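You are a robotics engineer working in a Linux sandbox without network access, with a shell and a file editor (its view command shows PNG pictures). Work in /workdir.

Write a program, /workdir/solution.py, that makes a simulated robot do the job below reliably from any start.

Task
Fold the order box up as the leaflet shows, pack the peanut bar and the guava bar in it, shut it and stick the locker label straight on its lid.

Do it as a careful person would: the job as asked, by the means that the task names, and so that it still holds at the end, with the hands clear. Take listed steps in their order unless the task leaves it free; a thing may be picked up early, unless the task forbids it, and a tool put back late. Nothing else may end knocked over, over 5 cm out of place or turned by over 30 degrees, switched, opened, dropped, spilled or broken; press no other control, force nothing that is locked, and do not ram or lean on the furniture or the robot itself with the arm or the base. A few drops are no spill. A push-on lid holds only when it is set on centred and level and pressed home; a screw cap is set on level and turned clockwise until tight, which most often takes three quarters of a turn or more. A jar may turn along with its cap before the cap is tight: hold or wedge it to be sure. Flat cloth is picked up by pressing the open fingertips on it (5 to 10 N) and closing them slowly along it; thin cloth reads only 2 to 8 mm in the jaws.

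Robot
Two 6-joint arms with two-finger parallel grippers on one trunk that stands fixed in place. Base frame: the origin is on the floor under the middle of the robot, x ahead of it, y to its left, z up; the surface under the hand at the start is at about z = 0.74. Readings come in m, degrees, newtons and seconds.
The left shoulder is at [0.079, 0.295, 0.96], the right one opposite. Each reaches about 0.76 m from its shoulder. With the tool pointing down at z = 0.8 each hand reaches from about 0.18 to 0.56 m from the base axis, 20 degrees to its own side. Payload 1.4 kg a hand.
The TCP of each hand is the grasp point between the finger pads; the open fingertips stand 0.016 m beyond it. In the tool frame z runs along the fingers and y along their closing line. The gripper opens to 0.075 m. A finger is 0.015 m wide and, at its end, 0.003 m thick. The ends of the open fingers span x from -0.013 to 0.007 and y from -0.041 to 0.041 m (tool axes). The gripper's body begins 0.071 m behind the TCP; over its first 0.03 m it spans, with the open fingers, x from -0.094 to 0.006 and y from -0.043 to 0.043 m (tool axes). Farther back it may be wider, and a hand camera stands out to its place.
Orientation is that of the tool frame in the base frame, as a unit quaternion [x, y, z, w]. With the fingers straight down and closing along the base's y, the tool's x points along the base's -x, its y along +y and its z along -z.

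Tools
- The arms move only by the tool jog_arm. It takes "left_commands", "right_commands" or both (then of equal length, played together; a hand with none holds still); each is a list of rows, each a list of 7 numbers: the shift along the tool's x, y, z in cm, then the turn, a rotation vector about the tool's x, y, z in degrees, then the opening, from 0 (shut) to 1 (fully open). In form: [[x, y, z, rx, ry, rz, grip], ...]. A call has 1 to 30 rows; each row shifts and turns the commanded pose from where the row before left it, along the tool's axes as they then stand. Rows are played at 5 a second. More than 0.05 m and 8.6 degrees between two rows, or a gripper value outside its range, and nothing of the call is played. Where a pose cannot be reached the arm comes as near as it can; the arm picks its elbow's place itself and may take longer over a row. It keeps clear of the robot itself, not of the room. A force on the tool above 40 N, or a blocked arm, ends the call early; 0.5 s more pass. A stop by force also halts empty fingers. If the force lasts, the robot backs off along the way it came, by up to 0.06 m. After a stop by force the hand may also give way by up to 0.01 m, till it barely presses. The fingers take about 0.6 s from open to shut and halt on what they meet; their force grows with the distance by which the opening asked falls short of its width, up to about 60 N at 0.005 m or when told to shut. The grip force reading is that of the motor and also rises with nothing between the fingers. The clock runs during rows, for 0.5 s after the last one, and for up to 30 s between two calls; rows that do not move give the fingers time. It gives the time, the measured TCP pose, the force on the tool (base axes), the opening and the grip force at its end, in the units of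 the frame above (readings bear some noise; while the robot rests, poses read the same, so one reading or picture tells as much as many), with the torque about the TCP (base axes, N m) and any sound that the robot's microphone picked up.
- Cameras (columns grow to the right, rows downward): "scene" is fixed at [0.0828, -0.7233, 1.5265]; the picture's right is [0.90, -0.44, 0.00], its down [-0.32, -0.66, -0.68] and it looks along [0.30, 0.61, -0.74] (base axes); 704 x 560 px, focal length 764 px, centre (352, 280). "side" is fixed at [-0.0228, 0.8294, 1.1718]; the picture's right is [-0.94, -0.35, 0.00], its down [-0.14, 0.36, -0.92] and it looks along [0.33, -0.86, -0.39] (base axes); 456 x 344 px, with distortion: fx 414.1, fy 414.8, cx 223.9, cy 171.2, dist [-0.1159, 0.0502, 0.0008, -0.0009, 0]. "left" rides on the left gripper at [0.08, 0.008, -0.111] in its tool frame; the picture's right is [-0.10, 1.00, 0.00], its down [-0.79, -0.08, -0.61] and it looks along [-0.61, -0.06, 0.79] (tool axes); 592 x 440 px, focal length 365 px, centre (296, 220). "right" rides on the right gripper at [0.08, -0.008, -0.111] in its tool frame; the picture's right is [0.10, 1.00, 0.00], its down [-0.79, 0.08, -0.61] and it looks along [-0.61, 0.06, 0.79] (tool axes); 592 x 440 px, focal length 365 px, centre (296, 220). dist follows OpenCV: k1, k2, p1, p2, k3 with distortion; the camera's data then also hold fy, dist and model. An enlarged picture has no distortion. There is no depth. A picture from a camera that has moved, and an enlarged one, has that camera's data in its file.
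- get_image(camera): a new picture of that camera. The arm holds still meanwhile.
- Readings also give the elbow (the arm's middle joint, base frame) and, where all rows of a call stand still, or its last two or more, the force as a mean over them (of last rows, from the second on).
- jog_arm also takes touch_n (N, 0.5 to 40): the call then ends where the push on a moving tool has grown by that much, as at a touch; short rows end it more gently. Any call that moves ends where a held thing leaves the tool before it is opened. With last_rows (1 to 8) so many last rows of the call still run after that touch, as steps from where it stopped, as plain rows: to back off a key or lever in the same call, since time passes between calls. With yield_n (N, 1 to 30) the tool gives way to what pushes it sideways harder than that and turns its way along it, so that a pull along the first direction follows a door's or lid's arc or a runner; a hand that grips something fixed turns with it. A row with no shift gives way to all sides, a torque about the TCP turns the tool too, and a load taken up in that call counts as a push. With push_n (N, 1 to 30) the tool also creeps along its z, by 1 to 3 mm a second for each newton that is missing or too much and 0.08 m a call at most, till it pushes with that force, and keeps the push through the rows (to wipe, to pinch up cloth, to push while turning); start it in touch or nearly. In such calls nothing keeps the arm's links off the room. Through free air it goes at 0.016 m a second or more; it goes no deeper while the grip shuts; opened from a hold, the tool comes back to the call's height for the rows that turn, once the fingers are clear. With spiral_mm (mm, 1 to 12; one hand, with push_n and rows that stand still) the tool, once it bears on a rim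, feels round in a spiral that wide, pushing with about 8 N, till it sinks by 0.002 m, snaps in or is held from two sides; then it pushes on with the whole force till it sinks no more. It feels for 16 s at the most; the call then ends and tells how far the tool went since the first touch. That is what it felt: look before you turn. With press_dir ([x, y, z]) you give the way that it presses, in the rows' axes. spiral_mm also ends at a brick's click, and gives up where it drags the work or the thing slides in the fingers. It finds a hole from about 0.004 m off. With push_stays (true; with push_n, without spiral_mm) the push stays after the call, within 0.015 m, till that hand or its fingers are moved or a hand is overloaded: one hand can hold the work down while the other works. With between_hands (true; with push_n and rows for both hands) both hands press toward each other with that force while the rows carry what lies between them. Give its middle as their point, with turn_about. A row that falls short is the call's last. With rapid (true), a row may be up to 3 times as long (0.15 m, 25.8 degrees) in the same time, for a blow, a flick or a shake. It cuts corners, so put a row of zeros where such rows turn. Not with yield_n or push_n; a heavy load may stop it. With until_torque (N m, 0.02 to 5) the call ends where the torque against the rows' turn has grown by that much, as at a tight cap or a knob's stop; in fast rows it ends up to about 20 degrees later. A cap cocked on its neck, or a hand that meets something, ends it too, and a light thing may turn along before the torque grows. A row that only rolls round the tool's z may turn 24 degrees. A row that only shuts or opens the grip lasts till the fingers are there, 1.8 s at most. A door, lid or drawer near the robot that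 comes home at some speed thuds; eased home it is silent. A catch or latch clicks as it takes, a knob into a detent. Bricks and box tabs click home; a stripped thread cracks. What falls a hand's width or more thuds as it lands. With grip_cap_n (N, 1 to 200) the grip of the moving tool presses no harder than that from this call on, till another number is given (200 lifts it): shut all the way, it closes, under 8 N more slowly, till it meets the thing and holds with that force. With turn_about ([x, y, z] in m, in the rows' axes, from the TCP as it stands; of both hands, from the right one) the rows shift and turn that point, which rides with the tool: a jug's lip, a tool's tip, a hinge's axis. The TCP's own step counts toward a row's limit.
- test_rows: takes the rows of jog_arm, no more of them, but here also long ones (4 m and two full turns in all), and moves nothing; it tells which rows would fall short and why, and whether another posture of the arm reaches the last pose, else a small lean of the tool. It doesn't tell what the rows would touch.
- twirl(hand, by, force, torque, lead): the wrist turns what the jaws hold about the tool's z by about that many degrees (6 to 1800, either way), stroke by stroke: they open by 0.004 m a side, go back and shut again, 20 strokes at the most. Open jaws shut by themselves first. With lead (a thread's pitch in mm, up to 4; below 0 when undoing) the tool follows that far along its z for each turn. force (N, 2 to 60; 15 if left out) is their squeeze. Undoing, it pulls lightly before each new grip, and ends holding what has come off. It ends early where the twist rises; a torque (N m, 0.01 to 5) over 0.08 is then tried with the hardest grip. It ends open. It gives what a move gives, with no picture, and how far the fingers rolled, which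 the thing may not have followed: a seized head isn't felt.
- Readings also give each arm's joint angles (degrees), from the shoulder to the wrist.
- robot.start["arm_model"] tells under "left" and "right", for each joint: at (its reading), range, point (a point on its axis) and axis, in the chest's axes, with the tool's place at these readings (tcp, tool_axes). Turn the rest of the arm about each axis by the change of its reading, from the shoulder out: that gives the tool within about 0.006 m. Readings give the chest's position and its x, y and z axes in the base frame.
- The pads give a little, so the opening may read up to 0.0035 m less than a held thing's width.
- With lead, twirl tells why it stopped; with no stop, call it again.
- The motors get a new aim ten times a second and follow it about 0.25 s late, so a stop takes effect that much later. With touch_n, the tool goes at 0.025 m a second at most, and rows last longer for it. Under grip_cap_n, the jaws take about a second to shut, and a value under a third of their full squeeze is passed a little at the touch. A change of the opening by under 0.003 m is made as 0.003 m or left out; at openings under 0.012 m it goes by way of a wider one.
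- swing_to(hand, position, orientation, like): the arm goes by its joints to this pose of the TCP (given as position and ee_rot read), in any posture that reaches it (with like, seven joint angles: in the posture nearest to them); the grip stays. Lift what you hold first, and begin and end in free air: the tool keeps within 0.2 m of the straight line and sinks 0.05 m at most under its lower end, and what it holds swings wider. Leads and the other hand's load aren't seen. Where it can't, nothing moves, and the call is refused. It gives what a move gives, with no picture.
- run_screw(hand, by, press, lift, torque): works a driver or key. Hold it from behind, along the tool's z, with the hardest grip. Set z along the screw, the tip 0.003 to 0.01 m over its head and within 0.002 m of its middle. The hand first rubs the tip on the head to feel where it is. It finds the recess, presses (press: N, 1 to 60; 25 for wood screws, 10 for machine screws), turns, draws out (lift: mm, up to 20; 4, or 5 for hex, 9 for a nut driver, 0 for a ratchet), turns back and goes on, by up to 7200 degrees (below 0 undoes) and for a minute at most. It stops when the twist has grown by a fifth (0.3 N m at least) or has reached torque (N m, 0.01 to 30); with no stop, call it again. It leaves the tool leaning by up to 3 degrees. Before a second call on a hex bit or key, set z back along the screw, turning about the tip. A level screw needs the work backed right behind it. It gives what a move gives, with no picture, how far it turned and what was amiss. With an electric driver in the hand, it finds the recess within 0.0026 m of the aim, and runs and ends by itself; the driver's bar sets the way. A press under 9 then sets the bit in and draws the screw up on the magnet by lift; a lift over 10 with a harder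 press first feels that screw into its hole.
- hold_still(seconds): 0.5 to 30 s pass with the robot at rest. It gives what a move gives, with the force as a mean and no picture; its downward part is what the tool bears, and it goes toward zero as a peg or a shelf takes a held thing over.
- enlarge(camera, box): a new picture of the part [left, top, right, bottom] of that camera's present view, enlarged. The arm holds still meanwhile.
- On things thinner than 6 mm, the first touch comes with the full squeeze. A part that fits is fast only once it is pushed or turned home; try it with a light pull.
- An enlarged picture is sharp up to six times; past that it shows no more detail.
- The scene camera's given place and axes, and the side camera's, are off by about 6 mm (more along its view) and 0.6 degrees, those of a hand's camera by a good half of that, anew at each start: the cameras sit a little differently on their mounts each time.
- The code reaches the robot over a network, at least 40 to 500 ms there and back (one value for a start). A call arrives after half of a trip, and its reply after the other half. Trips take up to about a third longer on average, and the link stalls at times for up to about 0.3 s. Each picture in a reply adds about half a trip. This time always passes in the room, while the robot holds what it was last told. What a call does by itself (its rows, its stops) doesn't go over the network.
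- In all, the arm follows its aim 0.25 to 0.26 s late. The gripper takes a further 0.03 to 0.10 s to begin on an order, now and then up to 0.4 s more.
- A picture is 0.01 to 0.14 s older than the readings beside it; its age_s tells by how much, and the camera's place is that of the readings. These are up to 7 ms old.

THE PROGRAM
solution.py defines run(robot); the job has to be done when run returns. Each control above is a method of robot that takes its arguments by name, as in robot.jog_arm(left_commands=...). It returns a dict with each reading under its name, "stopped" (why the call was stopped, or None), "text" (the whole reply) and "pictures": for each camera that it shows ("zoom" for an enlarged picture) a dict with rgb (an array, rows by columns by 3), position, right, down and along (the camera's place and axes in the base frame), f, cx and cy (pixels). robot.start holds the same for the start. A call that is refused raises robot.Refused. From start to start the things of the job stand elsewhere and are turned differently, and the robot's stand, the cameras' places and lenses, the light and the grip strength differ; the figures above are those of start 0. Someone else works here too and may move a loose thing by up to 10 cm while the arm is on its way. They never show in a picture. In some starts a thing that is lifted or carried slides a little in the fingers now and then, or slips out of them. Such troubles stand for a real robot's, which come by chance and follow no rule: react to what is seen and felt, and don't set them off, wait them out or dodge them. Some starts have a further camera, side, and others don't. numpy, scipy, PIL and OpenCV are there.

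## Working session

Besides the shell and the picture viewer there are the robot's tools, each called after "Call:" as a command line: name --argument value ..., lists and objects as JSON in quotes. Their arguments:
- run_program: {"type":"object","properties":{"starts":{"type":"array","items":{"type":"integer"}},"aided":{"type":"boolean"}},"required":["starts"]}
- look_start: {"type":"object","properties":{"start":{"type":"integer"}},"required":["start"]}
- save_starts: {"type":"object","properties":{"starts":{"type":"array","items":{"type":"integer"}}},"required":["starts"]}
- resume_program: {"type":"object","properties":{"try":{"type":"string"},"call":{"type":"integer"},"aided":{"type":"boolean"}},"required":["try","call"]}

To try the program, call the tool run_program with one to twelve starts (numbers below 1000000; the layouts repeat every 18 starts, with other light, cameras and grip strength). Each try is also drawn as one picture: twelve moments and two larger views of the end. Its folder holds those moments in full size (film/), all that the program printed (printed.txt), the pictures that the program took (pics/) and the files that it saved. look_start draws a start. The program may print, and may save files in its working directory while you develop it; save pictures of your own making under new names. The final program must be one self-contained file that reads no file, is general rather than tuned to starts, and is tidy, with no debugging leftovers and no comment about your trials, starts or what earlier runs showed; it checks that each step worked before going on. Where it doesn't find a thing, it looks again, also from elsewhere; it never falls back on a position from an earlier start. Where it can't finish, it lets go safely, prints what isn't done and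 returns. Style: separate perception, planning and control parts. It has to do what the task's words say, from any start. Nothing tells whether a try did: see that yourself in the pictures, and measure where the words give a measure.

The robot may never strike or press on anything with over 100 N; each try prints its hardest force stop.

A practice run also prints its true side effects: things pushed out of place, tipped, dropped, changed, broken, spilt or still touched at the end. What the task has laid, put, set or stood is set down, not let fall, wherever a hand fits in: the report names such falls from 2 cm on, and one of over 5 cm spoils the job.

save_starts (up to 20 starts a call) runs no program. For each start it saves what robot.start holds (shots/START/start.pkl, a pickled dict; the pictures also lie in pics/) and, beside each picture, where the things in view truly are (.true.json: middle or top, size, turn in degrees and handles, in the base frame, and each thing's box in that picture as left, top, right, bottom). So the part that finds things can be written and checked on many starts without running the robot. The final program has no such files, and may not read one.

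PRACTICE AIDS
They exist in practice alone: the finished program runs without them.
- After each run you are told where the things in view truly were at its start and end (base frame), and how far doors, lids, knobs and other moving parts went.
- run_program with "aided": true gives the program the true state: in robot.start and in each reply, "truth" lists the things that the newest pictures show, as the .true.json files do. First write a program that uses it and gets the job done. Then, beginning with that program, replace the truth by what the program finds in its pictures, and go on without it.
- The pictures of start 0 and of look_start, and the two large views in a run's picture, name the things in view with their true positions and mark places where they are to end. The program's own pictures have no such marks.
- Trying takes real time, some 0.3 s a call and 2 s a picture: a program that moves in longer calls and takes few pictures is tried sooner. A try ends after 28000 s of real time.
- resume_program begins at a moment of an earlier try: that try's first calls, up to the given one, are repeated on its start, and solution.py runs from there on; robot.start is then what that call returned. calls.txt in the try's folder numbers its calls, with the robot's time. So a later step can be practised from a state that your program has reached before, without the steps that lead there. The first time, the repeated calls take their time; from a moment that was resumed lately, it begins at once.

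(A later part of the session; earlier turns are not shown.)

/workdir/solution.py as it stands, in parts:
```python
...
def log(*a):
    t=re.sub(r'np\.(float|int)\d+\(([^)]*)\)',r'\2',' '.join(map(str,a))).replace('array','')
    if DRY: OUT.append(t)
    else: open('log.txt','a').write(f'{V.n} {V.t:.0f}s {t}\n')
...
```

```bash
cd /workdir && for s in 128 131; do echo S$s; grep -n "bar\|FAIL\|>>" runs/112_start$s/log.txt | cut -c1-200 | head -40; done; grep -h "broken" runs/*/printed.txt 2>/dev/null | head; ls runs/112_start128
```

```text
S128
15:62 86s  # bar_shifts L ((0, 0), 0.4099999999999999, 0.41500000000000015) c0.9 
16:64 106s    spot left peanut bar 355,288,-17.5 E-0.1,-0.4,0.1 z-2
17:70 117s   >> stopped in row 7 (left hand): the held thing left the tool; the commanded pose is now the measured one
19:72 118s   FAIL the peanut bar slipped out of the fingers ['break_creases', 'place_blank', 'shift_bar', 'carry_bar']
21:80 127s  # bar_shifts L ((0, 0), 0.4099999999999999, 0.3900000000000001) c0.9 
22:84 144s    spot left peanut bar 408,380,-4.3 E1.4,0.8,-0.7 z-5
23:84 144s  # bar_shifts L ((0, 0), 0.4099999999999999, 0.3900000000000001) c0.9 
24:86 147s    spot left peanut bar 404,380,-4.0 E-2.9,1.3,-0.3 z-3
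25:100 166s    spot scene peanut bar None
26:102 171s    spot left peanut bar 406,389,-0.8 E-4.7,1.3,-0.2 z-0
27:105 171s  # bar_shifts L ((-15, 0), 0.5599999999999998, 0.3400000000000001) c0.7 
28:107 175s    spot left guava bar 512,325,65.5 E-1.3,4.9,0.1 z-3
29:111 182s   >> stopped in row 2 (left hand): the held thing left the tool; the commanded pose is now the measured one
30:119 196s    spot scene guava bar 551,337,-0.1 E-1.1,1.1,-0.4 z1
92:482 844s   >> heard: click, click
108:589 1016s   >> heard: click, click
114:621 1053s == 14 packing the peanut bar (real 1685 cpu 93)
119:640 1076s    spot scene peanut bar None
120:642 1080s    spot left peanut bar 405,390,-1.0 E-5.4,1.6,-0.4 z1
121:643 1080s    spot scene guava bar 551,337,-0.0 E-1.1,1.1,-0.4 z1
122:643 1080s  # bar_packs L (-36, 0) c2.8 rfe:5@11 rt:2@11 ri:2@11
123:645 1085s    spot left peanut bar 408,389,-0.6 E-2.1,0.7,0.1 z-0
124:650 1093s   >> stopped in row 2 (left hand): the held thing left the tool; the commanded pose is now the measured one
125:652 1095s   >> stopped in row 2 (left hand): the held thing left the tool; the commanded pose is now the measured one
126:657 1100s   FAIL the peanut bar slipped out of the fingers ['pack', 'carry_bar']
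127:668 1110s    spot scene peanut bar None
128:672 1116s    spot left peanut bar None
129:676 1118s    spot left peanut bar None
130:680 1120s    spot left peanut bar None
131:684 1122s    spot left peanut bar None
132:688 1125s    spot left peanut bar None
133:692 1128s    spot left peanut bar None
134:696 1133s    spot left peanut bar None
135:700 1137s    spot left peanut bar None
136:704 1139s    spot left peanut bar None
137:709 1147s    spot left peanut bar None
138:714 1156s    spot left peanut bar None
139:718 1159s    spot left peanut bar None
140:722 1165s    spot left peanut bar None
141:726 1168s    spot left peanut bar None
S131
8:59 74s  # bar_shifts L ((-15, 0), 0.5299999999999998, 0.44000000000000017) c1.7 
9:61 100s    spot left peanut bar 313,381,61.7 E0.6,4.0,0.1 z-2
10:75 122s    spot scene peanut bar 521,435,-0.1 E0.7,1.4,0.3 z1
63:413 708s   >> heard: click, click
74:501 852s   >> heard: click, click
79:537 894s == 14 packing the peanut bar (real 1502 cpu 72)
84:552 914s    spot scene peanut bar 521,435,-0.1 E0.8,1.3,0.3 z0
85:553 914s    spot scene guava bar 410,422,-86.2 E1.0,1.4,0.2 z0
86:553 914s  # bar_packs L (-36, 0) c2.8 rfe:5@11 rt:2@11 ri:2@11
87:555 918s    spot left peanut bar 520,436,-0.3 E-0.6,2.2,0.1 z-1
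88:562 928s   FAIL the peanut bar isn't in the fingers ['pack', 'carry_bar']
90:573 937s    spot scene peanut bar 580,510,2.4 E0.7,1.4,0.8 z0
91:574 937s    spot scene guava bar 410,422,-86.2 E1.0,1.4,0.2 z0
92:574 937s  # bar_packs L (-30, 0) c3.7 lid:4@8 rw:4@11 rt:4@11 ri:3@11
93:576 942s    spot left peanut bar 580,511,1.4 E0.2,2.3,-0.2 z-3
94:580 949s   >> stopped in row 2 (left hand): the held thing left the tool; the commanded pose is now the measured one
97:595 970s == 15 packing the guava bar (real 1582 cpu 73)
98:596 970s    spot scene guava bar 410,422,-86.2 E1.0,1.4,0.2 z0
99:596 970s  # bar_packs L (-36, 0) c2.8 lfe:5@11 lt:2@11 li:2@11
100:598 974s    spot left guava bar 410,426,-85.8 E0.7,6.0,0.6 z-1
117:734 1143s   FAIL the tuck flap isn't bent far enough ['shut_lid']
calls.txt
ck_0.pkl
ck_1.pkl
ck_10.pkl
ck_11.pkl
ck_12.pkl
ck_13.pkl
ck_14.pkl
ck_2.pkl
ck_3.pkl
ck_4.pkl
ck_5.pkl
ck_6.pkl
ck_7.pkl
ck_8.pkl
ck_9.pkl
film
film.png
log.txt
looks.pkl
pics
printed.txt
solution.py
trace.txt
```

```bash
cd /workdir && for s in 116 118 120 126 127 128 129 131 133 137 140 142; do echo -n "S$s: "; awk '($1==1||$1==14||$1==15)' runs/112_start$s/trace.txt | grep -oE "^[0-9]+ [0-9]+ r[0-9]+|o[0-9]+/[0-9]+" | paste -sd' ' | sed -E 's/([0-9]+ [0-9]+ r[0-9]+)/\n\1/g' | awk '{split(substr($4,2),a,"/"); if (a[1]>=38 && a[1]<=54 && NF==4) printf "%s:%s=%s ", $1,$2,$4}'; echo; done
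```

```text
S116: 1:72=o49/8 1:73=o49/7 1:75=o49/6 1:119=o39/0 14:600=o50/4 14:601=o50/4 14:606=o50/4 14:607=o50/4 14:608=o50/5 14:609=o50/5 15:624=o49/7 15:625=o49/6 15:630=o49/6 15:631=o49/6 15:632=o50/7 
S118: 1:62=o50/5 1:63=o50/6 1:65=o50/5 1:79=o49/6 1:80=o49/7 1:82=o49/7 1:127=o41/0 14:593=o49/9 14:594=o49/9 14:601=o49/8 14:602=o49/9 14:603=o49/9 14:604=o49/9 15:615=o49/6 15:616=o49/7 15:621=o49/6 15:622=o49/7 15:623=o49/6 
S120: 1:137=o40/0 1:138=o40/0 14:623=o49/10 14:624=o49/11 14:629=o49/11 14:630=o49/11 14:631=o49/10 14:632=o49/11 15:645=o49/8 15:646=o49/8 15:653=o49/8 15:654=o49/9 15:655=o49/8 15:656=o49/8 
S126: 1:82=o50/8 1:83=o50/7 1:85=o50/7 1:126=o40/0 14:619=o50/5 14:620=o50/5 14:626=o50/5 14:627=o50/5 15:638=o50/6 15:639=o50/6 15:645=o50/6 15:646=o50/6 15:647=o50/7 
S127: 1:76=o49/9 1:77=o49/8 1:79=o49/8 1:94=o49/7 1:95=o49/7 1:97=o49/7 1:149=o40/0 14:716=o50/4 14:717=o50/4 14:723=o50/4 14:724=o50/4 14:725=o50/4 15:736=o49/6 15:737=o49/6 15:743=o49/6 15:744=o49/6 15:745=o49/7 15:746=o49/6 
S128: 1:68=o50/7 1:69=o50/1 1:73=o48/0 1:90=o50/6 1:91=o50/6 1:93=o50/7 1:111=o49/6 1:112=o49/6 1:114=o49/6 1:193=o40/0 1:194=o40/0 14:650=o50/0 14:652=o44/16 14:653=o46/1 14:658=o46/0 
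S129: 1:104=o40/0 14:674=o50/7 14:675=o50/7 14:682=o50/7 14:683=o50/7 14:684=o50/7 14:685=o50/6 15:697=o49/6 15:698=o49/6 15:706=o49/7 15:707=o49/6 15:708=o49/7 
S131: 1:67=o50/6 1:68=o50/6 1:70=o50/6 1:103=o40/0 14:559=o50/0 14:561=o46/0 14:562=o46/0 14:563=o46/0 14:580=o49/0 14:582=o46/5 14:583=o46/5 14:588=o46/5 14:589=o46/5 14:590=o46/6 14:591=o46/5 15:602=o50/3 15:603=o50/3 15:610=o50/4 15:611=o50/4 15:612=o50/4 
S133: 1:69=o50/8 1:70=o50/9 1:72=o50/9 1:90=o49/8 1:91=o49/8 1:95=o49/8 1:154=o41/0 14:631=o50/5 14:632=o50/5 14:637=o50/5 14:638=o50/4 14:639=o50/5 15:654=o50/4 15:655=o50/4 15:660=o50/4 15:661=o50/4 15:662=o50/3 15:663=o50/4 
S137: 1:90=o40/0 14:563=o50/8 14:564=o50/8 14:569=o50/8 14:570=o50/9 14:571=o50/9 14:572=o50/9 15:583=o50/3 15:584=o50/4 15:591=o50/3 15:592=o50/4 15:593=o50/3 15:594=o50/4 
S140: 1:105=o40/0 14:522=o50/9 14:523=o50/9 14:530=o50/9 14:531=o50/9 14:532=o50/9 14:533=o50/9 15:546=o49/8 15:547=o49/8 15:554=o49/7 15:555=o49/8 15:556=o49/8 15:557=o49/8 
S142: 1:72=o50/8 1:73=o50/8 1:76=o50/8 1:92=o49/7 1:93=o49/7 1:95=o49/7 1:155=o40/0 
```

```bash
cd /workdir && ls exp | tail -8; for f in exp/e6[0-3].py; do echo "--- $f"; cat $f | cut -c1-260; done; sed -n '646,654p' runs/112_start128/calls.txt | cut -c1-250;  sed -n '578,583p' runs/112_start131/calls.txt | cut -c1-250; grep -E "^14 (64[6-9]|65[0-3]) " runs/112_start128/trace.txt;  grep -E "^14 (57[7-9]|58[0-3]) " runs/112_start131/trace.txt
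```

```text
e61.py
e62.py
e63.py
e7.py
e8.py
e9.py
flatfit.py
lab.py
--- exp/e60.py
def main(job):
    job.attempt(*job.stages()[0]); V.stage=1; w,h=job.world,job.hands; b=h.body; name='guava bar'
    ways=lambda bar: bar_shifts(bar,[(0,bar)])
    move,w.bars[name]=job.reach_for(name,w.bars[name],ways,[name]); taking,laying=sections(move); side=move.side; a=h.arms[side]
    h.lead(side,taking[:3])
    def g(ops,cap=None):
        r=b.call('jog_arm',**{side+'_commands':[[0.]*6+[o/75] for o in ops]},**({'grip_cap_n':cap} if cap else {})); a.aimed_opening=ops[-1]/1000
        return '%.1f/%.1fN/%.1fs'%(r[side+'_opening']*1e3,r[side+'_finger_force'],r['t']%100)
    def lift():
        h.lead(side,[Step(shifted(taking[2].tip,.025*Z),a.aimed_opening)]); job.eyes.view(side); z=V.truth[name]['centre'][2]; t=V.truth[name]['tilt']
        h.lead(side,[Step(taking[2].tip,a.aimed_opening,pace=.004)]); return 'lift %.0f t%d o%.1f'%((z-.748)*1e3,t,a.opening*1e3)
    for tag,seq in (('cap2',[([0]*4,2)]),('2then4',[([0]*4,2),([0]*2,4)]),('ramp3',[([58]*2,3),([55,55,52,52,49,49,46,46],3)]),('cap3',[([0]*4,3)]),('ramp5',[([58]*2,5),([55,55,52,52,49,49,46,46],5)]),('cap4',[([0]*4,4)]),('cap5',[([0]*4,5)])):
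        o=[]
        for k in range(3):
            o.append(' '.join(g(*s) for s in seq)+(' '+lift() if k==0 else '')); g([75]*4); g([75],200)
        log('X',tag,' | '.join(o))
--- exp/e61.py
def main(job):
    job.attempt(*job.stages()[0]); V.stage=1; w,h=job.world,job.hands; b=h.body; name='guava bar'
    ways=lambda bar: bar_shifts(bar,[(0,bar)]); side='left'; a=h.arms[side]
    def g(ops,cap=None,dx=0.):
        t=V.t; r=b.call('jog_arm',**{side+'_commands':[[dx*(-1)**i]+[0.]*5+[o/75] for i,o in enumerate(ops)]},**({'grip_cap_n':cap} if cap else {})); a.aimed_opening=ops[-1]/1000
        return r[side+'_opening']*1e3,r[side+'_finger_force'],r['t']-t,bool(r['stopped'])
    for cap,ask in product((1,2,5),(0,30)):
        o=[g([ask]*2,cap,.05)]+[g([ask]*2,None,.05) for _ in range(2)]; g([75]*2,200)
        log('S',cap,ask,' '.join('%.1f/%.1f/%.1fs'%x[:3] for x in o))
    for _ in range(3):
        move,w.bars[name]=job.reach_for(name,w.bars[name],ways,[name]); taking,laying=sections(move); side=move.side; a=h.arms[side]
        h.lead(side,taking[:3]); job.eyes.view(side)
        if np.linalg.norm((truething(name)-w.bars[name])[:2,3])<.009: break
        h.lead(side,taking[1::-1]); w.bars[name]=job.eyes.locate(name,w.bars[name])
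    W=52.; M=[('E',1,5,None),('A',2,5,None),('B',2,5,3),('C',2,2,1.2),('H',1,2,1.8),('F',3,5,None)]
    for k in range(8):
        o=[]
        for i in range(6):
            tag,cap,pre,less=M[(i+V.key)%6]
            g([W+9]*2); p=g([W+pre]*2,cap); r=g([0 if less is None else W-less]*3); r2=g([a.aimed_opening*1e3])
            o.append('%s(%.0f)%.1f/%.1f%s>%.1f/%.1f'%(tag,p[0],*r[:2],'!'*r[3],*r2[:2]))
            if less is None and r2[1]>.5 and r2[0]+min(r2[1],7)/2.3<W-1.5: W=r2[0]+min(r2[1],7)/2.3; o.append('W%.1f'%W)
        log('X',' '.join(o))
--- exp/e62.py
def main(job):
    job.attempt(*job.stages()[0]); V.stage=1; w,h=job.world,job.hands; b=h.body; name='guava bar'
    ways=lambda bar: bar_shifts(bar,[(0,bar)]); side='left'; a=h.arms[side]
    def g(ops,cap=None,dx=0.):
        t=V.t; r=b.call('jog_arm',**{side+'_commands':[[dx*(-1)**i]+[0.]*5+[o/75] for i,o in enumerate(ops)]},**({'grip_cap_n':cap} if cap else {})); a.aimed_opening=ops[-1]/1000
        return r[side+'_opening']*1e3,r[side+'_finger_force'],r['t']-t,bool(r['stopped'])
    for _ in range(3):
        move,w.bars[name]=job.reach_for(name,w.bars[name],ways,[name]); taking,laying=sections(move); side=move.side; a=h.arms[side]
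        h.lead(side,taking[:3]); job.eyes.view(side)
        if np.linalg.norm((truething(name)-w.bars[name])[:2,3])<.009: break
        h.lead(side,taking[1::-1]); w.bars[name]=job.eyes.locate(name,w.bars[name])
    W=52.; M=[('P',5,1.5),('Q',23,1.5),('R',5,2),('S',10,1.2),('T',2,1.5)]
    for k in range(14):
        o=[]
        for i in range(5):
            tag,pre,less=M[(i+V.key)%5]
            p=g([W+pre]*2); r=g([W-less]*3)
            o.append('%s%.1f/%.1f%s'%(tag,*r[:2],'!'*r[3]))
            if k%7==3:
                h.lead(side,[Step(shifted(taking[2].tip,.025*Z),a.aimed_opening)]); job.eyes.view(side); t=V.truth[name]; o.append('up%.0f,t%d,%.1f/%.1f'%((t['centre'][2]-.748)*1e3,t['tilt'],a.opening*1e3,a.grip))
                h.lead(side,[Step(taking[2].tip,a.aimed_opening,pace=.004)])
            if r[1]<.4: W-=1.5; o.append('W%.1f'%W)
        log('X',' '.join(o))
    g([75]*2)
--- exp/e63.py
def main(job):
    job.attempt(*job.stages()[0]); V.stage=1; w,h=job.world,job.hands; b=h.body; name='guava bar'
    ways=lambda bar: bar_shifts(bar,[(0,bar)]); side='left'; a=h.arms[side]
    def g(ops,cap=None,dx=0.):
        t=V.t; r=b.call('jog_arm',**{side+'_commands':[[dx*(-1)**i]+[0.]*5+[o/75] for i,o in enumerate(ops)]},**({'grip_cap_n':cap} if cap else {})); a.aimed_opening=ops[-1]/1000
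        return r[side+'_opening']*1e3,r[side+'_finger_force'],r['t']-t,bool(r['stopped'])
    for _ in range(3):
        move,w.bars[name]=job.reach_for(name,w.bars[name],ways,[name]); taking,laying=sections(move); side=move.side; a=h.arms[side]
        h.lead(side,taking[:3]); job.eyes.view(side)
        if np.linalg.norm((truething(name)-w.bars[name])[:2,3])<.009: break
        h.lead(side,taking[1::-1]); w.bars[name]=job.eyes.locate(name,w.bars[name])
    for pre,ask,n in ((58,49.8,50),(58,49.3,50),(58,48.8,30),(58,48.2,10)):
        o=[]
        for i in range(n):
            b._move_fingers(side,pre*MM,1); c=a.command; b._move_fingers(side,ask*MM,2); st=c is not a.command
            o.append('%.1f/%.1f%s'%(a.opening*1e3,a.grip,'!'*st))
            if st: h.lead(side,[Step(taking[2].tip,a.aimed_opening)])
        log('X',ask,rr((a.tip-a.aim)[:3,3]*1e3),' '.join(o))
    g([75]*2)
646 1087.2 s jog_arm
647 1088.3 s jog_arm
648 1090.1 s jog_arm
649 1091.2 s jog_arm
650 1092.8 s jog_arm
651 1093.8 s jog_arm
652 1095.4 s jog_arm
653 1096.4 s jog_arm
654 1100.3 s jog_arm
578 946.2 s jog_arm
579 947.1 s jog_arm
580 948.7 s jog_arm
581 949.6 s jog_arm
582 950.8 s jog_arm
583 951.8 s jog_arm
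14 646 r8 |L -1,328,24 e-3,-1,-2 p0,0,0 f-1,-0,1 F-6,0,3 o74/0
14 647 r2 |L 2,330,26 e0,1,0 p0,0,0 f-1,-0,0 F-6,-1,3 o74/0
14 648 r6 |L 15,329,5 e-1,0,-0 p0,0,0 f-0,0,-1 F-5,0,3 o74/0
14 649 r1 |L 17,330,7 e1,1,1 p0,0,0 f-1,-0,-0 F-4,-1,3 o58/0
14 650 r2 |L 17,330,7 e1,1,1 p0,0,0 f-0,-0,-1 F-1,1,-0 o50/0
14 651 r1 |L 17,330,7 e1,1,1 p0,0,0 f-4,-1,7 F1,-1,0 o58/0
14 652 r2 |L 18,330,7 e1,1,1 p0,0,0 f-4,-1,7 F0,0,0 o44/16
14 653 r2 |L 17,329,21 e-0,0,-0 p0,0,0 f0,-0,-0 F-1,0,-5 o46/1
14 577 r8 |L 176,446,24 e-1,2,0 p0,0,0 f1,-0,-0 F-11,-3,2 o74/0
14 578 r5 |L 189,447,3 e-0,2,1 p0,0,0 f0,-0,-0 F-11,-4,3 o74/0
14 579 r1 |L 189,447,3 e0,2,1 p0,0,0 f1,-0,-0 F-11,-3,2 o58/0
14 580 r2 |L 189,448,4 e0,3,1 p0,0,0 f1,-0,-0 F-0,-1,0 o49/0
14 581 r1 |L 189,447,4 e0,3,1 p0,0,0 f-2,-1,3 F0,-0,-0 o58/0
14 582 r2 |L 189,447,4 e0,2,1 p0,0,0 f-2,-1,3 F-1,1,0 o46/5
14 583 r2 |L 188,446,16 e-1,1,-1 p0,0,0 f0,-0,0 F-2,0,-5 o46/5
```

```bash
cd /workdir && for d in runs/110_* runs/111_*; do echo $d; grep " X " $d/log.txt | cut -d' ' -f3- | cut -c1-420 | head -4; done; sed -n '/^def main/,$p' runs/110_start*/solution.py | head -30 | tail -18 | cut -c1-240
```

```text
runs/110_start103
X 51.6 4,2,-0 52.1/0.3 52.1/0.2 52.1/0.1 52.1/0.1 52.1/0.1 52.1/0.1 52.1/0.0 51.3/0.6 51.3/0.6 51.6/0.6 51.6/1.1 51.8/0.7 52.1/0.4 52.1/0.1 52.1/0.6 52.1/0.1 52.1/0.0 52.1/0.0 52.1/0.0 52.1/0.1 52.1/0.0 52.1/0.1 52.1/0.1 52.1/0.1 52.1/0.1 52.1/0.1 52.1/0.0 52.1/0.1 52.1/0.1 51.3/1.1 51.6/1.0 51.6/0.8 51.6/1.0 51.8/0.8 52.1/0.6 52.1/0.5 52.1/0.0 52.1/0.1 52.1/0.1 52.1/0.1 52.1/0.0 52.1/0.0 52.1/0.1 52.1/0.0 52.1/0.1 5
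X 51.2 4,1,-0 51.3/0.0 51.3/0.2 51.3/0.1 51.3/0.0 51.3/0.0 51.3/0.1 51.3/0.1 51.3/0.0 51.3/0.1 51.3/0.0 51.3/0.0 51.3/0.1 51.3/0.0 51.3/0.1 51.3/0.0 51.3/0.1 51.3/0.0 51.3/0.0 51.3/0.0 51.3/0.2 51.3/0.0 51.3/0.1 51.3/0.1 51.3/0.1 51.3/0.0 51.3/0.1 51.3/0.2 51.3/0.0 51.3/0.0 51.3/0.1 51.3/0.1 51.3/0.0 51.3/0.1 51.3/0.0 51.3/0.1 51.3/0.0 51.3/0.0 51.3/0.1 51.3/0.1 51.3/0.0 51.3/0.0 51.3/0.0 51.3/0.1 51.3/0.0 51.3/0.0 5
X 51 4,2,-0 51.3/0.1 51.3/0.1 51.3/0.1 51.3/0.1 51.3/0.1 51.3/0.1 51.3/0.1 51.3/0.0 51.3/0.0 51.3/0.0 51.3/0.1 51.3/0.1 51.3/0.1 51.3/0.0 51.3/0.1 51.3/0.0 51.3/0.0 51.3/0.1 51.3/0.2 51.3/0.1 51.3/0.0 51.3/0.1 51.3/0.0 51.3/0.0 51.3/0.1 51.3/0.0 51.3/0.1 51.3/0.1 51.3/0.1 51.3/0.1
runs/110_start106
X 51.6 -3,-1,-2 52.1/0.2 51.8/0.1 51.8/1.0 51.8/0.6 51.8/0.1 51.5/0.3 51.8/0.6 51.8/0.6 51.8/0.7 51.5/0.6 51.8/1.2 51.8/0.8 51.8/0.8 51.8/0.9 51.8/0.8 52.1/0.2 51.8/0.1 51.5/0.0 52.1/0.1 52.1/0.1 51.8/0.1 51.5/0.0 52.1/0.0 52.1/0.0 52.1/0.6 51.8/0.0 51.2/0.2 52.1/0.4 51.8/0.0 51.5/0.0 51.2/0.0 52.1/0.2 51.8/0.0 51.5/0.1 52.1/0.1 51.5/0.2 51.2/0.3 51.8/0.0 51.5/0.1 51.2/0.1 51.8/0.0 51.5/0.0 51.0/0.1 51.8/0.3 51.8/0.1
X 51.2 -3,-1,-3 51.0/0.1 51.5/0.0 51.2/0.1 51.0/0.3 50.7/0.0 51.5/0.1 51.0/0.2 50.7/0.0 51.2/0.0 51.0/0.0 51.5/0.0 51.0/0.1 51.5/0.0 51.2/0.4 51.0/0.1 51.5/0.3 51.5/0.1 51.2/0.0 51.0/0.1 51.5/0.0 51.5/0.0 51.2/0.0 51.0/0.0 51.5/0.0 51.2/0.3 51.2/0.0 51.0/0.1 51.5/0.2 51.2/0.2 51.0/0.3 51.0/0.0 51.5/0.0 51.2/0.1 51.0/0.5 50.7/0.0 51.5/0.0 51.0/0.1 51.5/0.1 51.0/0.0 51.5/0.1 51.2/0.0 50.7/0.0 51.2/0.0 51.0/0.1 51.5/0.1
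X 51 -6,-3,-2 51.0/0.1 51.5/0.7 51.2/0.1 50.7/0.3 50.7/0.0 51.5/0.1 51.0/0.0 50.7/0.1 51.5/0.2 51.0/0.1 50.4/0.1 51.0/0.1 50.4/0.0 51.0/0.1 51.5/0.1 51.0/0.1 51.2/0.1 50.7/0.3 51.2/0.1 50.7/0.0 51.2/0.1 51.0/0.1 50.4/0.0 50.4/0.0 51.0/0.1 50.7/0.0 51.5/0.3 51.0/0.2 50.7/0.0 51.0/0.1
runs/110_start118
X 51.6 0,1,-2 52.2/0.2 51.3/1.2 51.3/0.2 51.6/0.7 51.6/0.6 51.9/0.9 51.9/0.6 51.9/0.2 51.9/0.1 51.9/0.1 51.9/0.1 51.9/0.1 51.9/0.4 51.9/0.1 51.9/0.0 51.9/0.2 51.9/0.0 51.9/0.0 51.9/0.2 51.9/0.0 51.9/0.2 51.9/0.0 51.9/0.0 51.9/0.0 51.9/0.0 51.9/0.1 51.9/0.2 51.9/0.1 51.9/0.0 51.9/0.1 51.9/0.0 51.9/0.1 51.9/0.1 51.9/0.0 51.9/0.1 51.9/0.1 51.9/0.2 51.9/0.1 51.9/0.1 51.9/0.0 51.9/0.0 51.9/0.0 51.9/0.1 51.9/0.1 51.9/0.0 5
X 51.2 -0,1,-2 51.3/1.3 51.6/0.1 51.6/0.1 51.6/0.0 51.6/0.1 51.6/0.1 51.6/0.1 51.6/0.0 51.6/0.1 51.6/0.1 51.6/0.0 51.6/0.1 51.6/0.1 51.6/0.1 51.6/0.1 51.6/0.1 51.6/0.1 51.6/0.0 51.6/0.0 51.6/0.0 51.6/0.1 51.6/0.0 51.6/0.1 51.6/0.0 51.6/0.0 51.6/0.0 51.6/0.0 51.6/0.1 51.6/0.0 51.6/0.2 51.6/0.0 51.6/0.1 51.6/0.1 51.6/0.1 51.6/0.1 51.6/0.1 51.6/0.1 51.6/0.0 51.6/0.0 51.6/0.0 51.6/0.0 51.6/0.1 51.6/0.1 51.6/0.0 51.6/0.1 
X 51 -0,1,-2 50.8/0.1 50.8/0.0 50.8/0.0 50.8/0.1 50.8/0.1 50.8/0.1 50.8/0.1 50.8/0.0 50.8/0.1 50.8/0.0 50.8/0.0 50.8/0.1 50.8/0.1 50.8/0.1 50.8/0.1 50.8/0.0 50.8/0.1 50.8/0.0 50.8/0.1 50.8/0.1 50.8/0.0 50.8/0.1 50.8/0.0 50.8/0.1 50.8/0.0 50.8/0.1 50.8/0.0 50.8/0.1 50.8/0.1 50.8/0.2
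runs/110_start94
X 51.6 -0,1,-1 51.2/0.0 51.2/0.0 51.2/0.0 51.2/0.2 51.2/0.1 51.2/0.0 51.2/0.1 51.2/0.1 51.2/0.0 51.2/0.0 51.2/0.0 51.2/0.1 51.2/0.0 51.2/0.0 51.2/0.0 51.2/0.1 51.2/0.0 51.2/0.0 51.2/0.0 51.2/0.0 51.2/0.1 51.2/0.0 51.2/0.1 51.2/0.0 51.2/0.0 51.2/0.2 51.2/0.0 51.2/0.1 51.2/0.1 51.2/0.0 51.2/0.1 51.2/0.0 51.2/0.2 51.2/0.1 51.2/0.0 51.2/0.0 51.2/0.0 51.2/0.1 51.2/0.0 51.2/0.1 51.2/0.0 51.2/0.1 51.2/0.0 51.2/0.1 51.2/0.0 
X 51.2 -0,1,-1 51.2/0.1 51.2/0.0 51.2/0.0 51.2/0.1 51.2/0.0 51.2/0.1 51.2/0.0 51.2/0.0 51.2/0.0 51.2/0.1 51.2/0.1 51.2/0.1 51.2/0.1 51.2/0.1 51.2/0.0 51.2/0.1 51.2/0.0 51.2/0.1 51.2/0.2 51.2/0.0 51.2/0.0 51.2/0.1 51.2/0.0 51.2/0.2 51.2/0.0 51.2/0.0 51.2/0.1 51.2/0.1 51.2/0.1 51.2/0.0 51.2/0.0 51.2/0.0 51.2/0.0 51.2/0.0 51.2/0.0 51.2/0.0 51.2/0.1 51.2/0.0 51.2/0.0 51.2/0.0 51.2/0.0 51.2/0.0 51.2/0.2 51.2/0.1 51.2/0.0 
X 51 -0,1,-1 51.2/0.1 51.2/0.0 51.2/0.1 51.2/0.1 51.2/0.1 51.2/0.1 51.2/0.1 51.2/0.1 51.2/0.1 51.2/0.0 51.2/0.1 51.2/0.0 51.2/0.1 51.2/0.0 51.2/0.1 51.2/0.1 51.2/0.0 51.2/0.1 51.2/0.2 51.2/0.0 51.2/0.0 51.2/0.0 51.2/0.1 51.2/0.0 51.2/0.0 51.2/0.0 51.2/0.1 51.2/0.0 51.2/0.0 51.2/0.2
runs/111_start103
X 49.8 6,1,-0 48.9/6.5! 49.1/5.8! 48.9/5.7 48.9/6.1 48.9/6.3! 48.9/6.5! 48.9/6.1! 49.4/4.8! 50.0/3.4 49.1/5.6 49.1/6.4! 49.4/4.3! 50.2/2.5 49.4/4.8! 50.0/3.3 49.4/5.0! 50.0/2.6 49.4/4.8! 50.0/3.4 48.9/6.4! 49.4/5.1! 50.0/3.0! 49.4/4.7! 50.0/3.4 48.9/6.5! 48.9/7.0! 49.4/4.9! 50.0/3.2 49.4/5.1! 50.0/3.1 49.1/6.1! 49.1/6.0! 49.1/5.9! 49.1/5.6 48.9/6.4! 49.4/4.4! 50.0/2.9 49.4/5.0! 50.0/2.8 48.9/6.5! 48.9/6.6! 49.1/5.3! 
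X 49.3 7,1,0 48.9/6.2! 49.7/3.6 49.4/4.9! 48.9/6.8! 49.7/4.1 48.9/6.3! 49.7/4.1 49.1/5.7! 50.0/4.1 49.7/4.1 49.1/6.0! 49.7/3.8 49.7/3.9 48.9/6.3! 49.7/3.8 48.9/6.9! 49.7/4.8 48.9/6.1! 49.7/3.9 49.1/6.0! 49.7/3.4 49.7/3.6 48.9/6.7! 49.7/4.1 48.9/6.4! 49.7/4.0 48.9/6.4! 49.7/4.0 48.9/7.0! 49.7/4.1 48.9/6.6! 49.7/4.2 49.4/5.0! 48.9/6.3! 49.7/4.5 49.1/5.7! 49.7/3.4 49.7/4.0 48.9/6.5! 49.7/4.4 48.9/6.1! 49.7/3.6 49.7/4.5 
X 48.8 7,1,0 49.4/4.8 49.4/4.7 49.4/4.5 49.4/5.0 48.6/0.1! 48.6/0.0 48.6/0.0 48.6/0.0 48.6/0.1 48.6/0.1 48.6/0.1 48.6/0.1 48.6/0.0 48.6/0.1 48.6/0.1 48.6/0.0 48.6/0.1 48.6/0.1 48.6/0.2 48.6/0.1 48.6/0.1 48.6/0.0 48.6/0.0 48.6/0.0 48.6/0.0 48.6/0.1 48.6/0.2 48.6/0.1 48.6/0.1 48.6/0.1
X 48.2 7,0,0 48.6/0.0 48.6/0.0 48.6/0.1 48.6/0.0 48.6/0.0 48.6/0.1 48.6/0.1 48.6/0.1 48.6/0.0 48.6/0.2
runs/111_start106
X 49.8 0,5,-2 49.0/6.0! 49.0/5.9! 49.0/5.7! 50.4/2.4 50.1/3.5 49.0/6.0! 50.4/2.9 50.1/3.7 50.4/2.5 50.1/3.1 49.0/6.5! 48.7/6.6! 50.1/2.7 49.8/4.5! 50.1/2.1 49.6/4.5! 50.1/3.5 49.3/5.3! 49.3/5.0! 49.3/4.6! 50.1/3.7 49.0/5.7! 50.4/3.1 49.6/4.5! 50.1/3.2 49.6/4.8! 50.1/3.0 49.3/5.6! 49.0/6.2 49.0/5.0! 48.7/6.6! 50.4/2.3 50.1/3.5! 49.0/5.5! 49.3/5.7! 49.3/5.5! 49.3/4.7! 49.0/5.6 49.0/5.3! 49.3/3.8! 50.1/2.1 49.0/5.5! 49.
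X 49.3 -0,-3,4 49.8/4.4 49.8/5.0 49.0/6.3! 49.8/4.3 49.8/4.8 49.6/4.9 48.7/7.2! 49.3/5.4! 50.1/4.2 49.8/4.1 49.3/5.1! 50.1/4.7 49.8/4.4 49.8/4.2 49.3/5.0! 48.7/8.3! 49.3/5.1! 50.1/3.1 49.8/3.8 49.3/4.8! 48.4/7.5! 49.0/6.2! 49.8/3.6 49.0/6.7! 49.6/3.7 49.0/6.3! 49.8/4.3 49.3/5.0! 48.4/7.3! 49.0/5.6! 49.8/3.4 49.6/4.5 49.3/5.3! 49.8/2.9 49.8/4.3 49.3/4.4 48.7/6.3! 49.6/4.4 48.7/6.9! 49.6/3.9 49.0/6.2! 49.8/3.8 49.0/6.3
X 48.8 -0,-4,6 49.3/5.1 49.3/4.9 49.3/4.6 48.7/6.6! 49.6/4.1 49.3/4.3 49.3/5.1 49.3/5.1 48.7/6.9! 49.6/4.2 49.3/4.2 49.3/4.9 49.3/4.5 48.7/7.4! 49.6/4.0 49.3/4.3 49.3/4.7 49.3/4.9 48.7/6.3! 49.6/4.1 49.6/4.2 49.3/4.5 49.3/4.8 48.7/6.2! 49.6/4.1 49.6/4.4 49.3/4.2 49.3/4.6 48.7/7.3! 49.6/4.4
X 48.2 0,-4,6 48.4/7.7 48.2/0.0! 48.2/0.1 48.2/0.0 48.2/0.0 48.2/0.0 48.2/0.0 48.2/0.1 48.2/0.1 48.2/0.1
runs/111_start118
X 49.8 -4,6,-1 48.1/9.8! 49.0/7.1! 50.2/2.6 49.9/3.5! 48.1/10.0! 48.4/10.0! 49.3/5.8! 49.3/6.0 49.3/4.4! 49.9/3.4 48.7/7.1! 50.2/3.1 49.0/5.5 48.7/6.8 50.2/3.2 49.9/3.5! 50.5/2.4 49.3/6.4! 49.3/5.7! 49.0/6.2! 49.0/6.8! 50.5/3.2 49.9/3.8 49.0/7.2! 50.5/3.0 49.3/5.9! 49.0/6.4! 48.7/7.8! 50.5/2.7 49.3/6.1! 49.3/6.1! 49.3/6.4! 49.3/5.8! 49.3/6.0! 49.0/7.7! 48.4/10.6! 49.3/4.9! 49.9/3.5 48.4/9.6! 49.6/5.0! 50.2/3.7 49.0/6
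X 49.3 -3,7,-1 49.9/3.8 49.6/4.6 48.7/7.7! 49.9/3.3 49.6/4.6 48.7/7.1! 49.6/4.3 48.1/10.7! 49.6/4.5 49.0/6.0! 49.6/3.9 48.7/6.9! 49.0/5.0! 49.9/3.7 48.7/6.2! 47.8/10.4! 49.6/3.9 48.7/5.9! 49.6/4.1 48.7/7.1! 48.7/6.9! 48.4/7.3! 48.4/7.3! 47.8/10.3! 49.6/4.4 48.4/7.7! 47.8/10.6! 49.6/3.1 48.4/7.3! 49.9/3.3 49.6/3.2 48.4/7.6! 49.9/3.1 49.6/4.0 48.4/6.9! 48.4/7.6! 49.9/3.1 49.6/3.9 48.4/7.2! 47.8/10.0! 49.6/4.0 48.4/6.6!
X 48.8 -4,9,-1 49.3/4.2 49.3/4.5 48.4/7.5! 48.4/6.8! 49.3/4.3 48.4/7.0! 49.3/4.7 48.1/8.1! 48.4/7.2! 49.0/5.1! 49.6/3.9 49.3/4.5 48.4/6.5! 49.3/4.1 48.7/5.7! 49.3/4.1 49.3/5.1 48.4/7.6! 49.3/4.1 48.4/7.2! 49.3/4.3 48.4/7.0! 49.3/4.3 48.4/7.5! 49.3/4.9 48.4/7.9! 49.3/5.0 48.4/7.1! 49.3/4.1 48.4/6.9!
X 48.2 -4,8,-1 47.3/11.1! 49.0/4.0 48.7/4.8 48.1/6.2! 49.0/4.2 48.7/4.5 47.8/7.4! 48.7/5.3 48.1/7.0! 48.7/4.7
runs/111_start94
X 49.8 -1,5,-2 48.0/9.2! 48.8/5.7 50.4/2.9 50.0/3.5! 50.4/1.9 50.0/2.8! 48.0/9.3! 48.8/5.4 50.4/2.3 50.0/3.2! 50.4/2.1 50.0/2.9! 50.4/1.5 50.0/2.9! 50.4/2.5 50.0/2.6! 50.4/2.6 50.0/3.2! 50.4/2.2 50.0/2.9! 50.4/2.1 50.0/3.4! 50.4/1.8 50.0/3.1! 50.4/2.1 50.0/3.4 50.4/2.6 49.2/4.8! 50.0/3.5 48.0/9.5! 48.8/6.3! 50.4/2.4 50.0/3.0 48.0/9.2! 49.2/5.7! 48.8/5.8! 48.8/6.5! 50.4/3.0 49.2/5.4! 48.8/6.4! 50.4/2.4 49.2/5.1! 48.0/
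X 49.3 -1,6,-2 49.6/3.7 49.6/4.0 48.8/7.0! 48.8/7.3! 48.8/6.8! 48.8/6.1! 49.6/4.4 48.8/6.2! 49.6/4.0 48.8/6.7! 48.8/6.7! 48.8/5.9! 49.6/2.9 48.8/6.3! 49.6/3.9 48.8/7.3! 48.8/6.5! 48.8/5.8! 49.6/4.0 48.8/7.4! 50.0/3.7 50.0/3.7 49.6/4.5 49.2/5.3! 50.0/4.1 49.6/4.2 48.8/7.1! 48.8/6.5! 49.6/4.6 48.0/9.5! 48.8/6.4! 48.8/5.7! 49.6/3.8 50.0/2.9 49.6/3.4 48.8/6.3! 50.0/3.2 49.6/3.9 48.8/6.2! 48.8/5.4! 48.8/6.0! 48.8/6.5! 48.
X 48.8 -1,6,-2 49.2/4.1 48.8/0.1! 48.8/0.0 48.8/0.1 48.8/0.0 48.8/0.0 48.8/0.0 48.8/0.0 48.8/0.0 48.8/0.0 48.8/0.1 48.8/0.1 48.8/0.0 48.8/0.1 48.8/0.1 48.8/0.1 48.8/0.1 48.8/0.0 48.8/0.1 48.8/0.0 48.8/0.1 48.8/0.1 48.8/0.0 48.8/0.1 48.8/0.0 48.8/0.0 48.8/0.0 48.8/0.1 48.8/0.1 48.8/0.1
X 48.2 -1,6,-2 48.8/0.1 48.8/0.0 48.8/0.1 48.8/0.0 48.8/0.1 48.8/0.0 48.8/0.0 48.8/0.1 48.8/0.0 48.8/0.0
        o=[]
        for i in range(n):
            b._move_fingers(side,pre*MM,1); c=a.command; b._move_fingers(side,ask*MM,2); st=c is not a.command
            o.append('%.1f/%.1f%s'%(a.opening*1e3,a.grip,'!'*st))
            if st: h.lead(side,[Step(taking[2].tip,a.aimed_opening)])
        log('X',ask,rr((a.tip-a.aim)[:3,3]*1e3),' '.join(o))
    g([75]*2)


import re
from contextlib import suppress
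from copy import copy
from dataclasses import dataclass, field, replace
from functools import partial
from itertools import chain as in_turn, islice, product

import cv2
import numpy as np
```

```bash
cd /workdir && grep -h "for pre,ask" runs/110_start94/solution.py; python3 - <<'E'
import re,glob,collections,numpy as np
for run in ('109','108'):
  for d in sorted(glob.glob(f'runs/{run}_*')):
    S=collections.defaultdict(list); dead=False
    for l in open(d+'/log.txt'):
        if ' X ' not in l: continue
        for t in l.split(' X ')[1].split():
            if t[0]=='W': dead=True
            m=re.match(r'([A-Z])(?:\(\d+\))?([\d.]+)/([\d.]+)(!?)',t)
            if m and not dead: S[m[1]].append(f'{m[2]}/{float(m[3]):.0f}{m[4]}')
    print(d,dead)
    for k in sorted(S): print('  ',k,' '.join(S[k]))
E
grep -h " S " runs/108_*/log.txt | cut -d' ' -f3- | head -12
```

```text
    for pre,ask,n in ((58,51.6,50),(58,51.2,50),(64,51,30)):
runs/109_start106 True
   S 51.0/0
runs/109_start110 True
   P 49.4/6 49.4/5 49.7/5 49.4/6
   Q 50.5/3 49.7/6 49.4/6 50.5/3!
   R 49.4/6! 50.2/4 50.2/3 49.7/5! 50.5/0
   S 50.8/2 49.7/5 49.7/4 51.0/2
   T 49.7/5 49.7/5 49.4/6 49.7/5
runs/109_start118 True
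   P 50.5/3! 49.6/5 50.5/2! 50.5/2!
   Q 50.5/2 51.0/2 51.0/1 51.0/2
   R 49.3/6 50.5/2 50.5/2 50.2/3
   S 49.6/5 50.8/2 50.8/2 50.8/2
   T 50.8/2 49.3/5 49.3/6 50.5/0
runs/109_start94 True
   P 50.4/3 51.2/3 49.2/5! 50.8/3 50.8/2 50.8/2 51.2/3 50.4/2 51.2/3 50.4/2 51.2/3 49.2/5 49.2/4 50.4/2!
   Q 50.4/3 49.2/5 50.4/3 51.2/2 49.2/5 49.6/4 49.6/4 50.4/2 50.4/3 51.2/3 50.4/2 50.4/2 50.4/3 50.4/0
   R 49.2/5! 48.8/6 49.2/5 50.4/2 49.2/5! 49.2/5! 49.2/5! 49.2/4! 50.0/3! 50.4/3 49.2/5 49.2/6 49.2/5!
   S 50.8/3 49.2/5 50.8/2 50.8/3 50.8/3 50.8/3 49.6/4 50.8/3 49.6/4 51.2/3 49.6/4 49.6/4 50.8/2
   T 49.6/5 50.8/3 49.2/5 49.2/5 49.2/5 49.6/4 51.2/3 49.6/4 51.2/2 50.4/3 50.8/2 50.8/2 49.2/5
runs/108_start103 True
   A 49.7/5 49.7/4 49.7/4 49.7/4 50.0/4 50.5/2 49.4/5
   B 51.0/2 51.0/1 51.0/2 49.7/4 49.7/4 50.0/3 49.4/4
   C 49.7/4 51.3/2 51.3/2 50.2/2 49.7/4 49.1/6 51.0/1!
   E 49.7/4 51.0/1 50.8/3 49.7/4 51.3/1 50.0/4 51.6/1 47.8/2
   F 49.7/4 49.7/4 49.7/4 50.0/4 49.1/5 49.4/6 50.5/2 49.7/4
   H 49.7/4 51.6/1 49.4/5 50.0/4 51.0/2 50.0/4 51.3/1
runs/108_start106 True
   A 51.0/2 51.0/2
   B 48.7/8! 49.8/4
   C 49.6/4 51.0/2
   E 49.6/4 49.8/4
   F 49.8/3 49.0/5 45.9/2
   H 51.8/1 44.5/7!
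runs/108_start109 True
   A 51.0/1
   B 49.5/5 49.8/4
   C 48.9/7 51.9/2
   E 49.8/4
   F 48.9/6 51.6/2
   H 51.6/1 51.3/2
runs/108_start110 True
   A 49.7/5 49.7/6 50.0/4 50.0/4 49.7/5 49.7/5 50.0/4
   B 51.0/2 51.0/2 50.0/5 50.0/4 49.7/5 49.7/5 50.0/4
   C 51.0/2! 49.7/5 50.8/2 51.3/1 50.0/4 49.7/5 51.0/2 50.0/4
   E 50.0/5 50.5/2 50.0/4 50.2/4 51.6/2 51.6/0 50.2/4
   F 50.0/4 50.2/4 51.0/2 50.2/3 50.0/4 49.1/6 50.2/4 47.0/4
   H 50.0/4 49.4/7! 49.4/6 49.4/6 50.0/4 50.5/2! 49.4/7 50.2/0
runs/108_start118 True
   A 49.6/5
   B 49.9/3 51.0/2
   C 51.0/2 51.0/2
   E 49.9/4 48.4/21
   F 49.9/3 49.9/4
   H 51.0/1 49.3/5
runs/108_start94 True
   A 49.6/4
   B 49.6/4 51.2/2
   C 49.6/4 50.8/0
   E 50.8/2
   F 49.6/4 46.0/3
   H 52.0/2 48.4/0
S 1 0 0.0/10.2/11.6s 0.0/10.6/1.3s 0.0/9.7/1.2s
S 1 30 28.9/0.0/4.1s 28.9/0.0/1.1s 28.9/0.1/1.2s
S 2 0 0.5/0.1/5.6s 0.5/0.0/1.2s 0.5/0.0/1.1s
S 2 30 30.0/0.1/3.7s 30.0/0.1/1.2s 30.0/0.0/1.2s
S 5 0 0.0/41.5/5.5s 0.0/41.1/1.1s 0.0/40.6/1.2s
S 5 30 30.0/0.1/3.7s 30.0/0.0/1.2s 30.0/0.0/1.2s
S 1 0 0.0/0.0/8.3s 0.0/0.1/1.0s 0.0/0.2/1.0s
S 1 30 28.6/0.2/3.8s 28.6/0.0/1.0s 28.6/0.0/1.0s
S 2 0 0.0/0.1/5.6s 0.0/0.1/1.0s 0.0/0.1/1.0s
S 2 30 29.7/0.0/3.6s 29.7/0.1/1.0s 29.7/0.1/1.0s
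S 5 0 0.0/0.0/5.6s 0.0/0.0/1.0s 0.0/0.0/1.0s
S 5 30 29.7/0.2/3.6s 29.7/0.0/0.9s 29.7/0.1/1.0s
```

```bash
cd /workdir && python3 - <<'E'
import re,glob,collections,numpy as np
for d in sorted(glob.glob('runs/111_*')+glob.glob('runs/110_*')):
    T={int(l.split()[0]):float(l.split()[1]) for l in open(d+'/calls.txt') if l[0].isdigit()}
    S=collections.defaultdict(list); dead=False; seq=[]
    for l in open(d+'/log.txt'):
        if ' X ' not in l: continue
        n=int(l.split()[0]); toks=l.split(' X ')[1].split(); ask=toks[0]; toks=toks[2:]
        o=[]
        for t in toks[::-1]:
            if t.endswith('!'): n-=1
            o.append((ask,t,round(T[n]-T[n-1],1),round(T[n-1]-T[n-2],1))); n-=2
        seq+=o[::-1]
    last=max([i for i,s in enumerate(seq) if float(s[1].split('/')[1].strip('!'))>.75],default=-1)
    for a,t,dt,d0 in seq[:last+1]:
        o=float(t.split('/')[0])-float(a); S[('!' if '!' in t else ' ')+('deep' if o<-1.3 else 'low' if o<-.1 else 'at')].append(dt)
    print(d[5:],{k:dict(sorted(collections.Counter(v).items())) for k,v in sorted(S.items())})
    print('   around dent',[s[1:] for s in seq[max(0,last-1):last+4]],seq[min(last+1,len(seq)-1)][0])
    print('   stops',collections.Counter(l.split('>>')[1][:20] for l in open(d+'/log.txt') if '>>' in l))
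E
```

```text
110_start103 {' at': {1.1: 2, 1.2: 9, 1.3: 11, 1.4: 17, 1.7: 1, 5.9: 3, 6.0: 3}, ' low': {1.3: 2, 1.4: 2}}
   around dent [('51.3/1.8', 1.4, 1.2), ('51.6/1.0', 1.3, 1.2), ('51.3/0.0', 2.1, 1.2), ('51.3/0.2', 1.3, 0.9), ('51.3/0.1', 1.3, 1.1)] 51.2
   stops Counter()
110_start106 {' at': {1.0: 4, 1.2: 4, 1.8: 1, 5.0: 1, 5.7: 1, 5.8: 2}, ' low': {1.2: 2}}
   around dent [('51.8/0.9', 1.8, 1.0), ('51.8/0.8', 1.0, 0.8), ('52.1/0.2', 5.8, 1.0), ('51.8/0.1', 1.6, 0.8), ('51.5/0.0', 1.2, 1.0)] 51.6
   stops Counter()
110_start118 {' at': {1.1: 6, 1.2: 3, 1.3: 32, 1.4: 4, 1.5: 1, 1.7: 1, 5.9: 2}, ' low': {1.5: 1, 1.7: 1}}
   around dent [('51.9/0.0', 1.1, 1.1), ('51.3/1.3', 1.1, 1.0), ('51.6/0.1', 1.8, 1.1), ('51.6/0.1', 1.2, 1.2), ('51.6/0.0', 1.1, 1.0)] 51.2
   stops Counter()
110_start94 {}
   around dent [('51.2/0.0', 2.1, 1.5), ('51.2/0.0', 1.4, 1.1), ('51.2/0.0', 1.4, 1.3)] 51.6
   stops Counter()
111_start103 {' at': {1.1: 2, 1.2: 1, 1.3: 17, 1.4: 23}, ' low': {1.5: 2, 1.6: 4}, '!at': {1.7: 1, 1.8: 2}, '!low': {1.2: 1, 1.4: 1, 1.5: 1, 1.6: 9, 1.7: 20, 1.8: 17, 1.9: 3}}
   around dent [('49.4/4.5', 1.3, 1.1), ('49.4/5.0', 1.3, 1.2), ('48.6/0.1!', 1.8, 1.2), ('48.6/0.0', 1.4, 1.2), ('48.6/0.0', 1.4, 1.1)] 48.8
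   stops Counter({' stopped in row 2 (l': 48, ' stopped in row 1 (l': 8})
111_start106 {' at': {0.8: 2, 0.9: 1, 1.0: 14, 1.1: 3, 1.2: 41, 1.3: 2, 1.4: 3}, ' low': {1.4: 5}, '!at': {0.7: 1, 0.8: 1, 1.0: 4, 1.1: 2, 1.2: 2, 1.5: 1, 1.6: 1, 1.7: 3, 1.8: 1}, '!low': {0.8: 2, 0.9: 3, 1.0: 8, 1.1: 4, 1.2: 1, 1.4: 2, 1.5: 8, 1.6: 15, 1.7: 1}}
   around dent [('49.6/4.4', 1.2, 0.8), ('48.4/7.7', 1.4, 1.0), ('48.2/0.0!', 1.6, 1.0), ('48.2/0.1', 1.2, 1.0), ('48.2/0.0', 1.1, 1.0)] 48.2
   stops Counter({' stopped in row 2 (l': 55, ' stopped in row 1 (l': 7})
111_start118 {' at': {1.1: 10, 1.2: 3, 1.3: 30, 1.4: 12}, ' low': {1.1: 1, 1.5: 1, 1.6: 1}, '!at': {1.1: 1, 1.2: 1, 1.4: 1, 1.8: 1}, '!deep': {1.1: 1, 1.2: 5, 1.6: 1, 1.7: 2, 1.8: 1, 1.9: 1, 2.0: 1}, '!low': {1.0: 4, 1.1: 8, 1.2: 17, 1.3: 3, 1.5: 2, 1.6: 15, 1.7: 15, 1.8: 2}}
   around dent [('48.1/7.0!', 1.2, 1.1), ('48.7/4.7', 1.3, 1.1)] 48.2
   stops Counter({' stopped in row 2 (l': 73, ' stopped in row 1 (l': 9})
111_start94 {' at': {1.2: 2, 1.3: 8, 1.4: 8, 1.5: 20, 1.6: 3, 1.7: 2}, ' low': {1.3: 1, 1.7: 2}, '!at': {1.3: 4, 1.5: 1, 1.8: 6, 1.9: 1, 2.0: 1}, '!deep': {1.8: 3, 2.0: 1, 2.2: 1}, '!low': {1.2: 2, 1.3: 4, 1.4: 5, 1.5: 1, 1.7: 1, 1.8: 9, 1.9: 9, 2.0: 4, 2.1: 1, 2.2: 1}}
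   around dent [('48.4/6.8!', 1.8, 1.3), ('49.2/4.1', 1.4, 1.7), ('48.8/0.1!', 1.5, 1.3), ('48.8/0.0', 1.5, 1.3), ('48.8/0.1', 1.5, 1.2)] 48.8
   stops Counter({' stopped in row 2 (l': 55, ' stopped in row 1 (l': 1})
```

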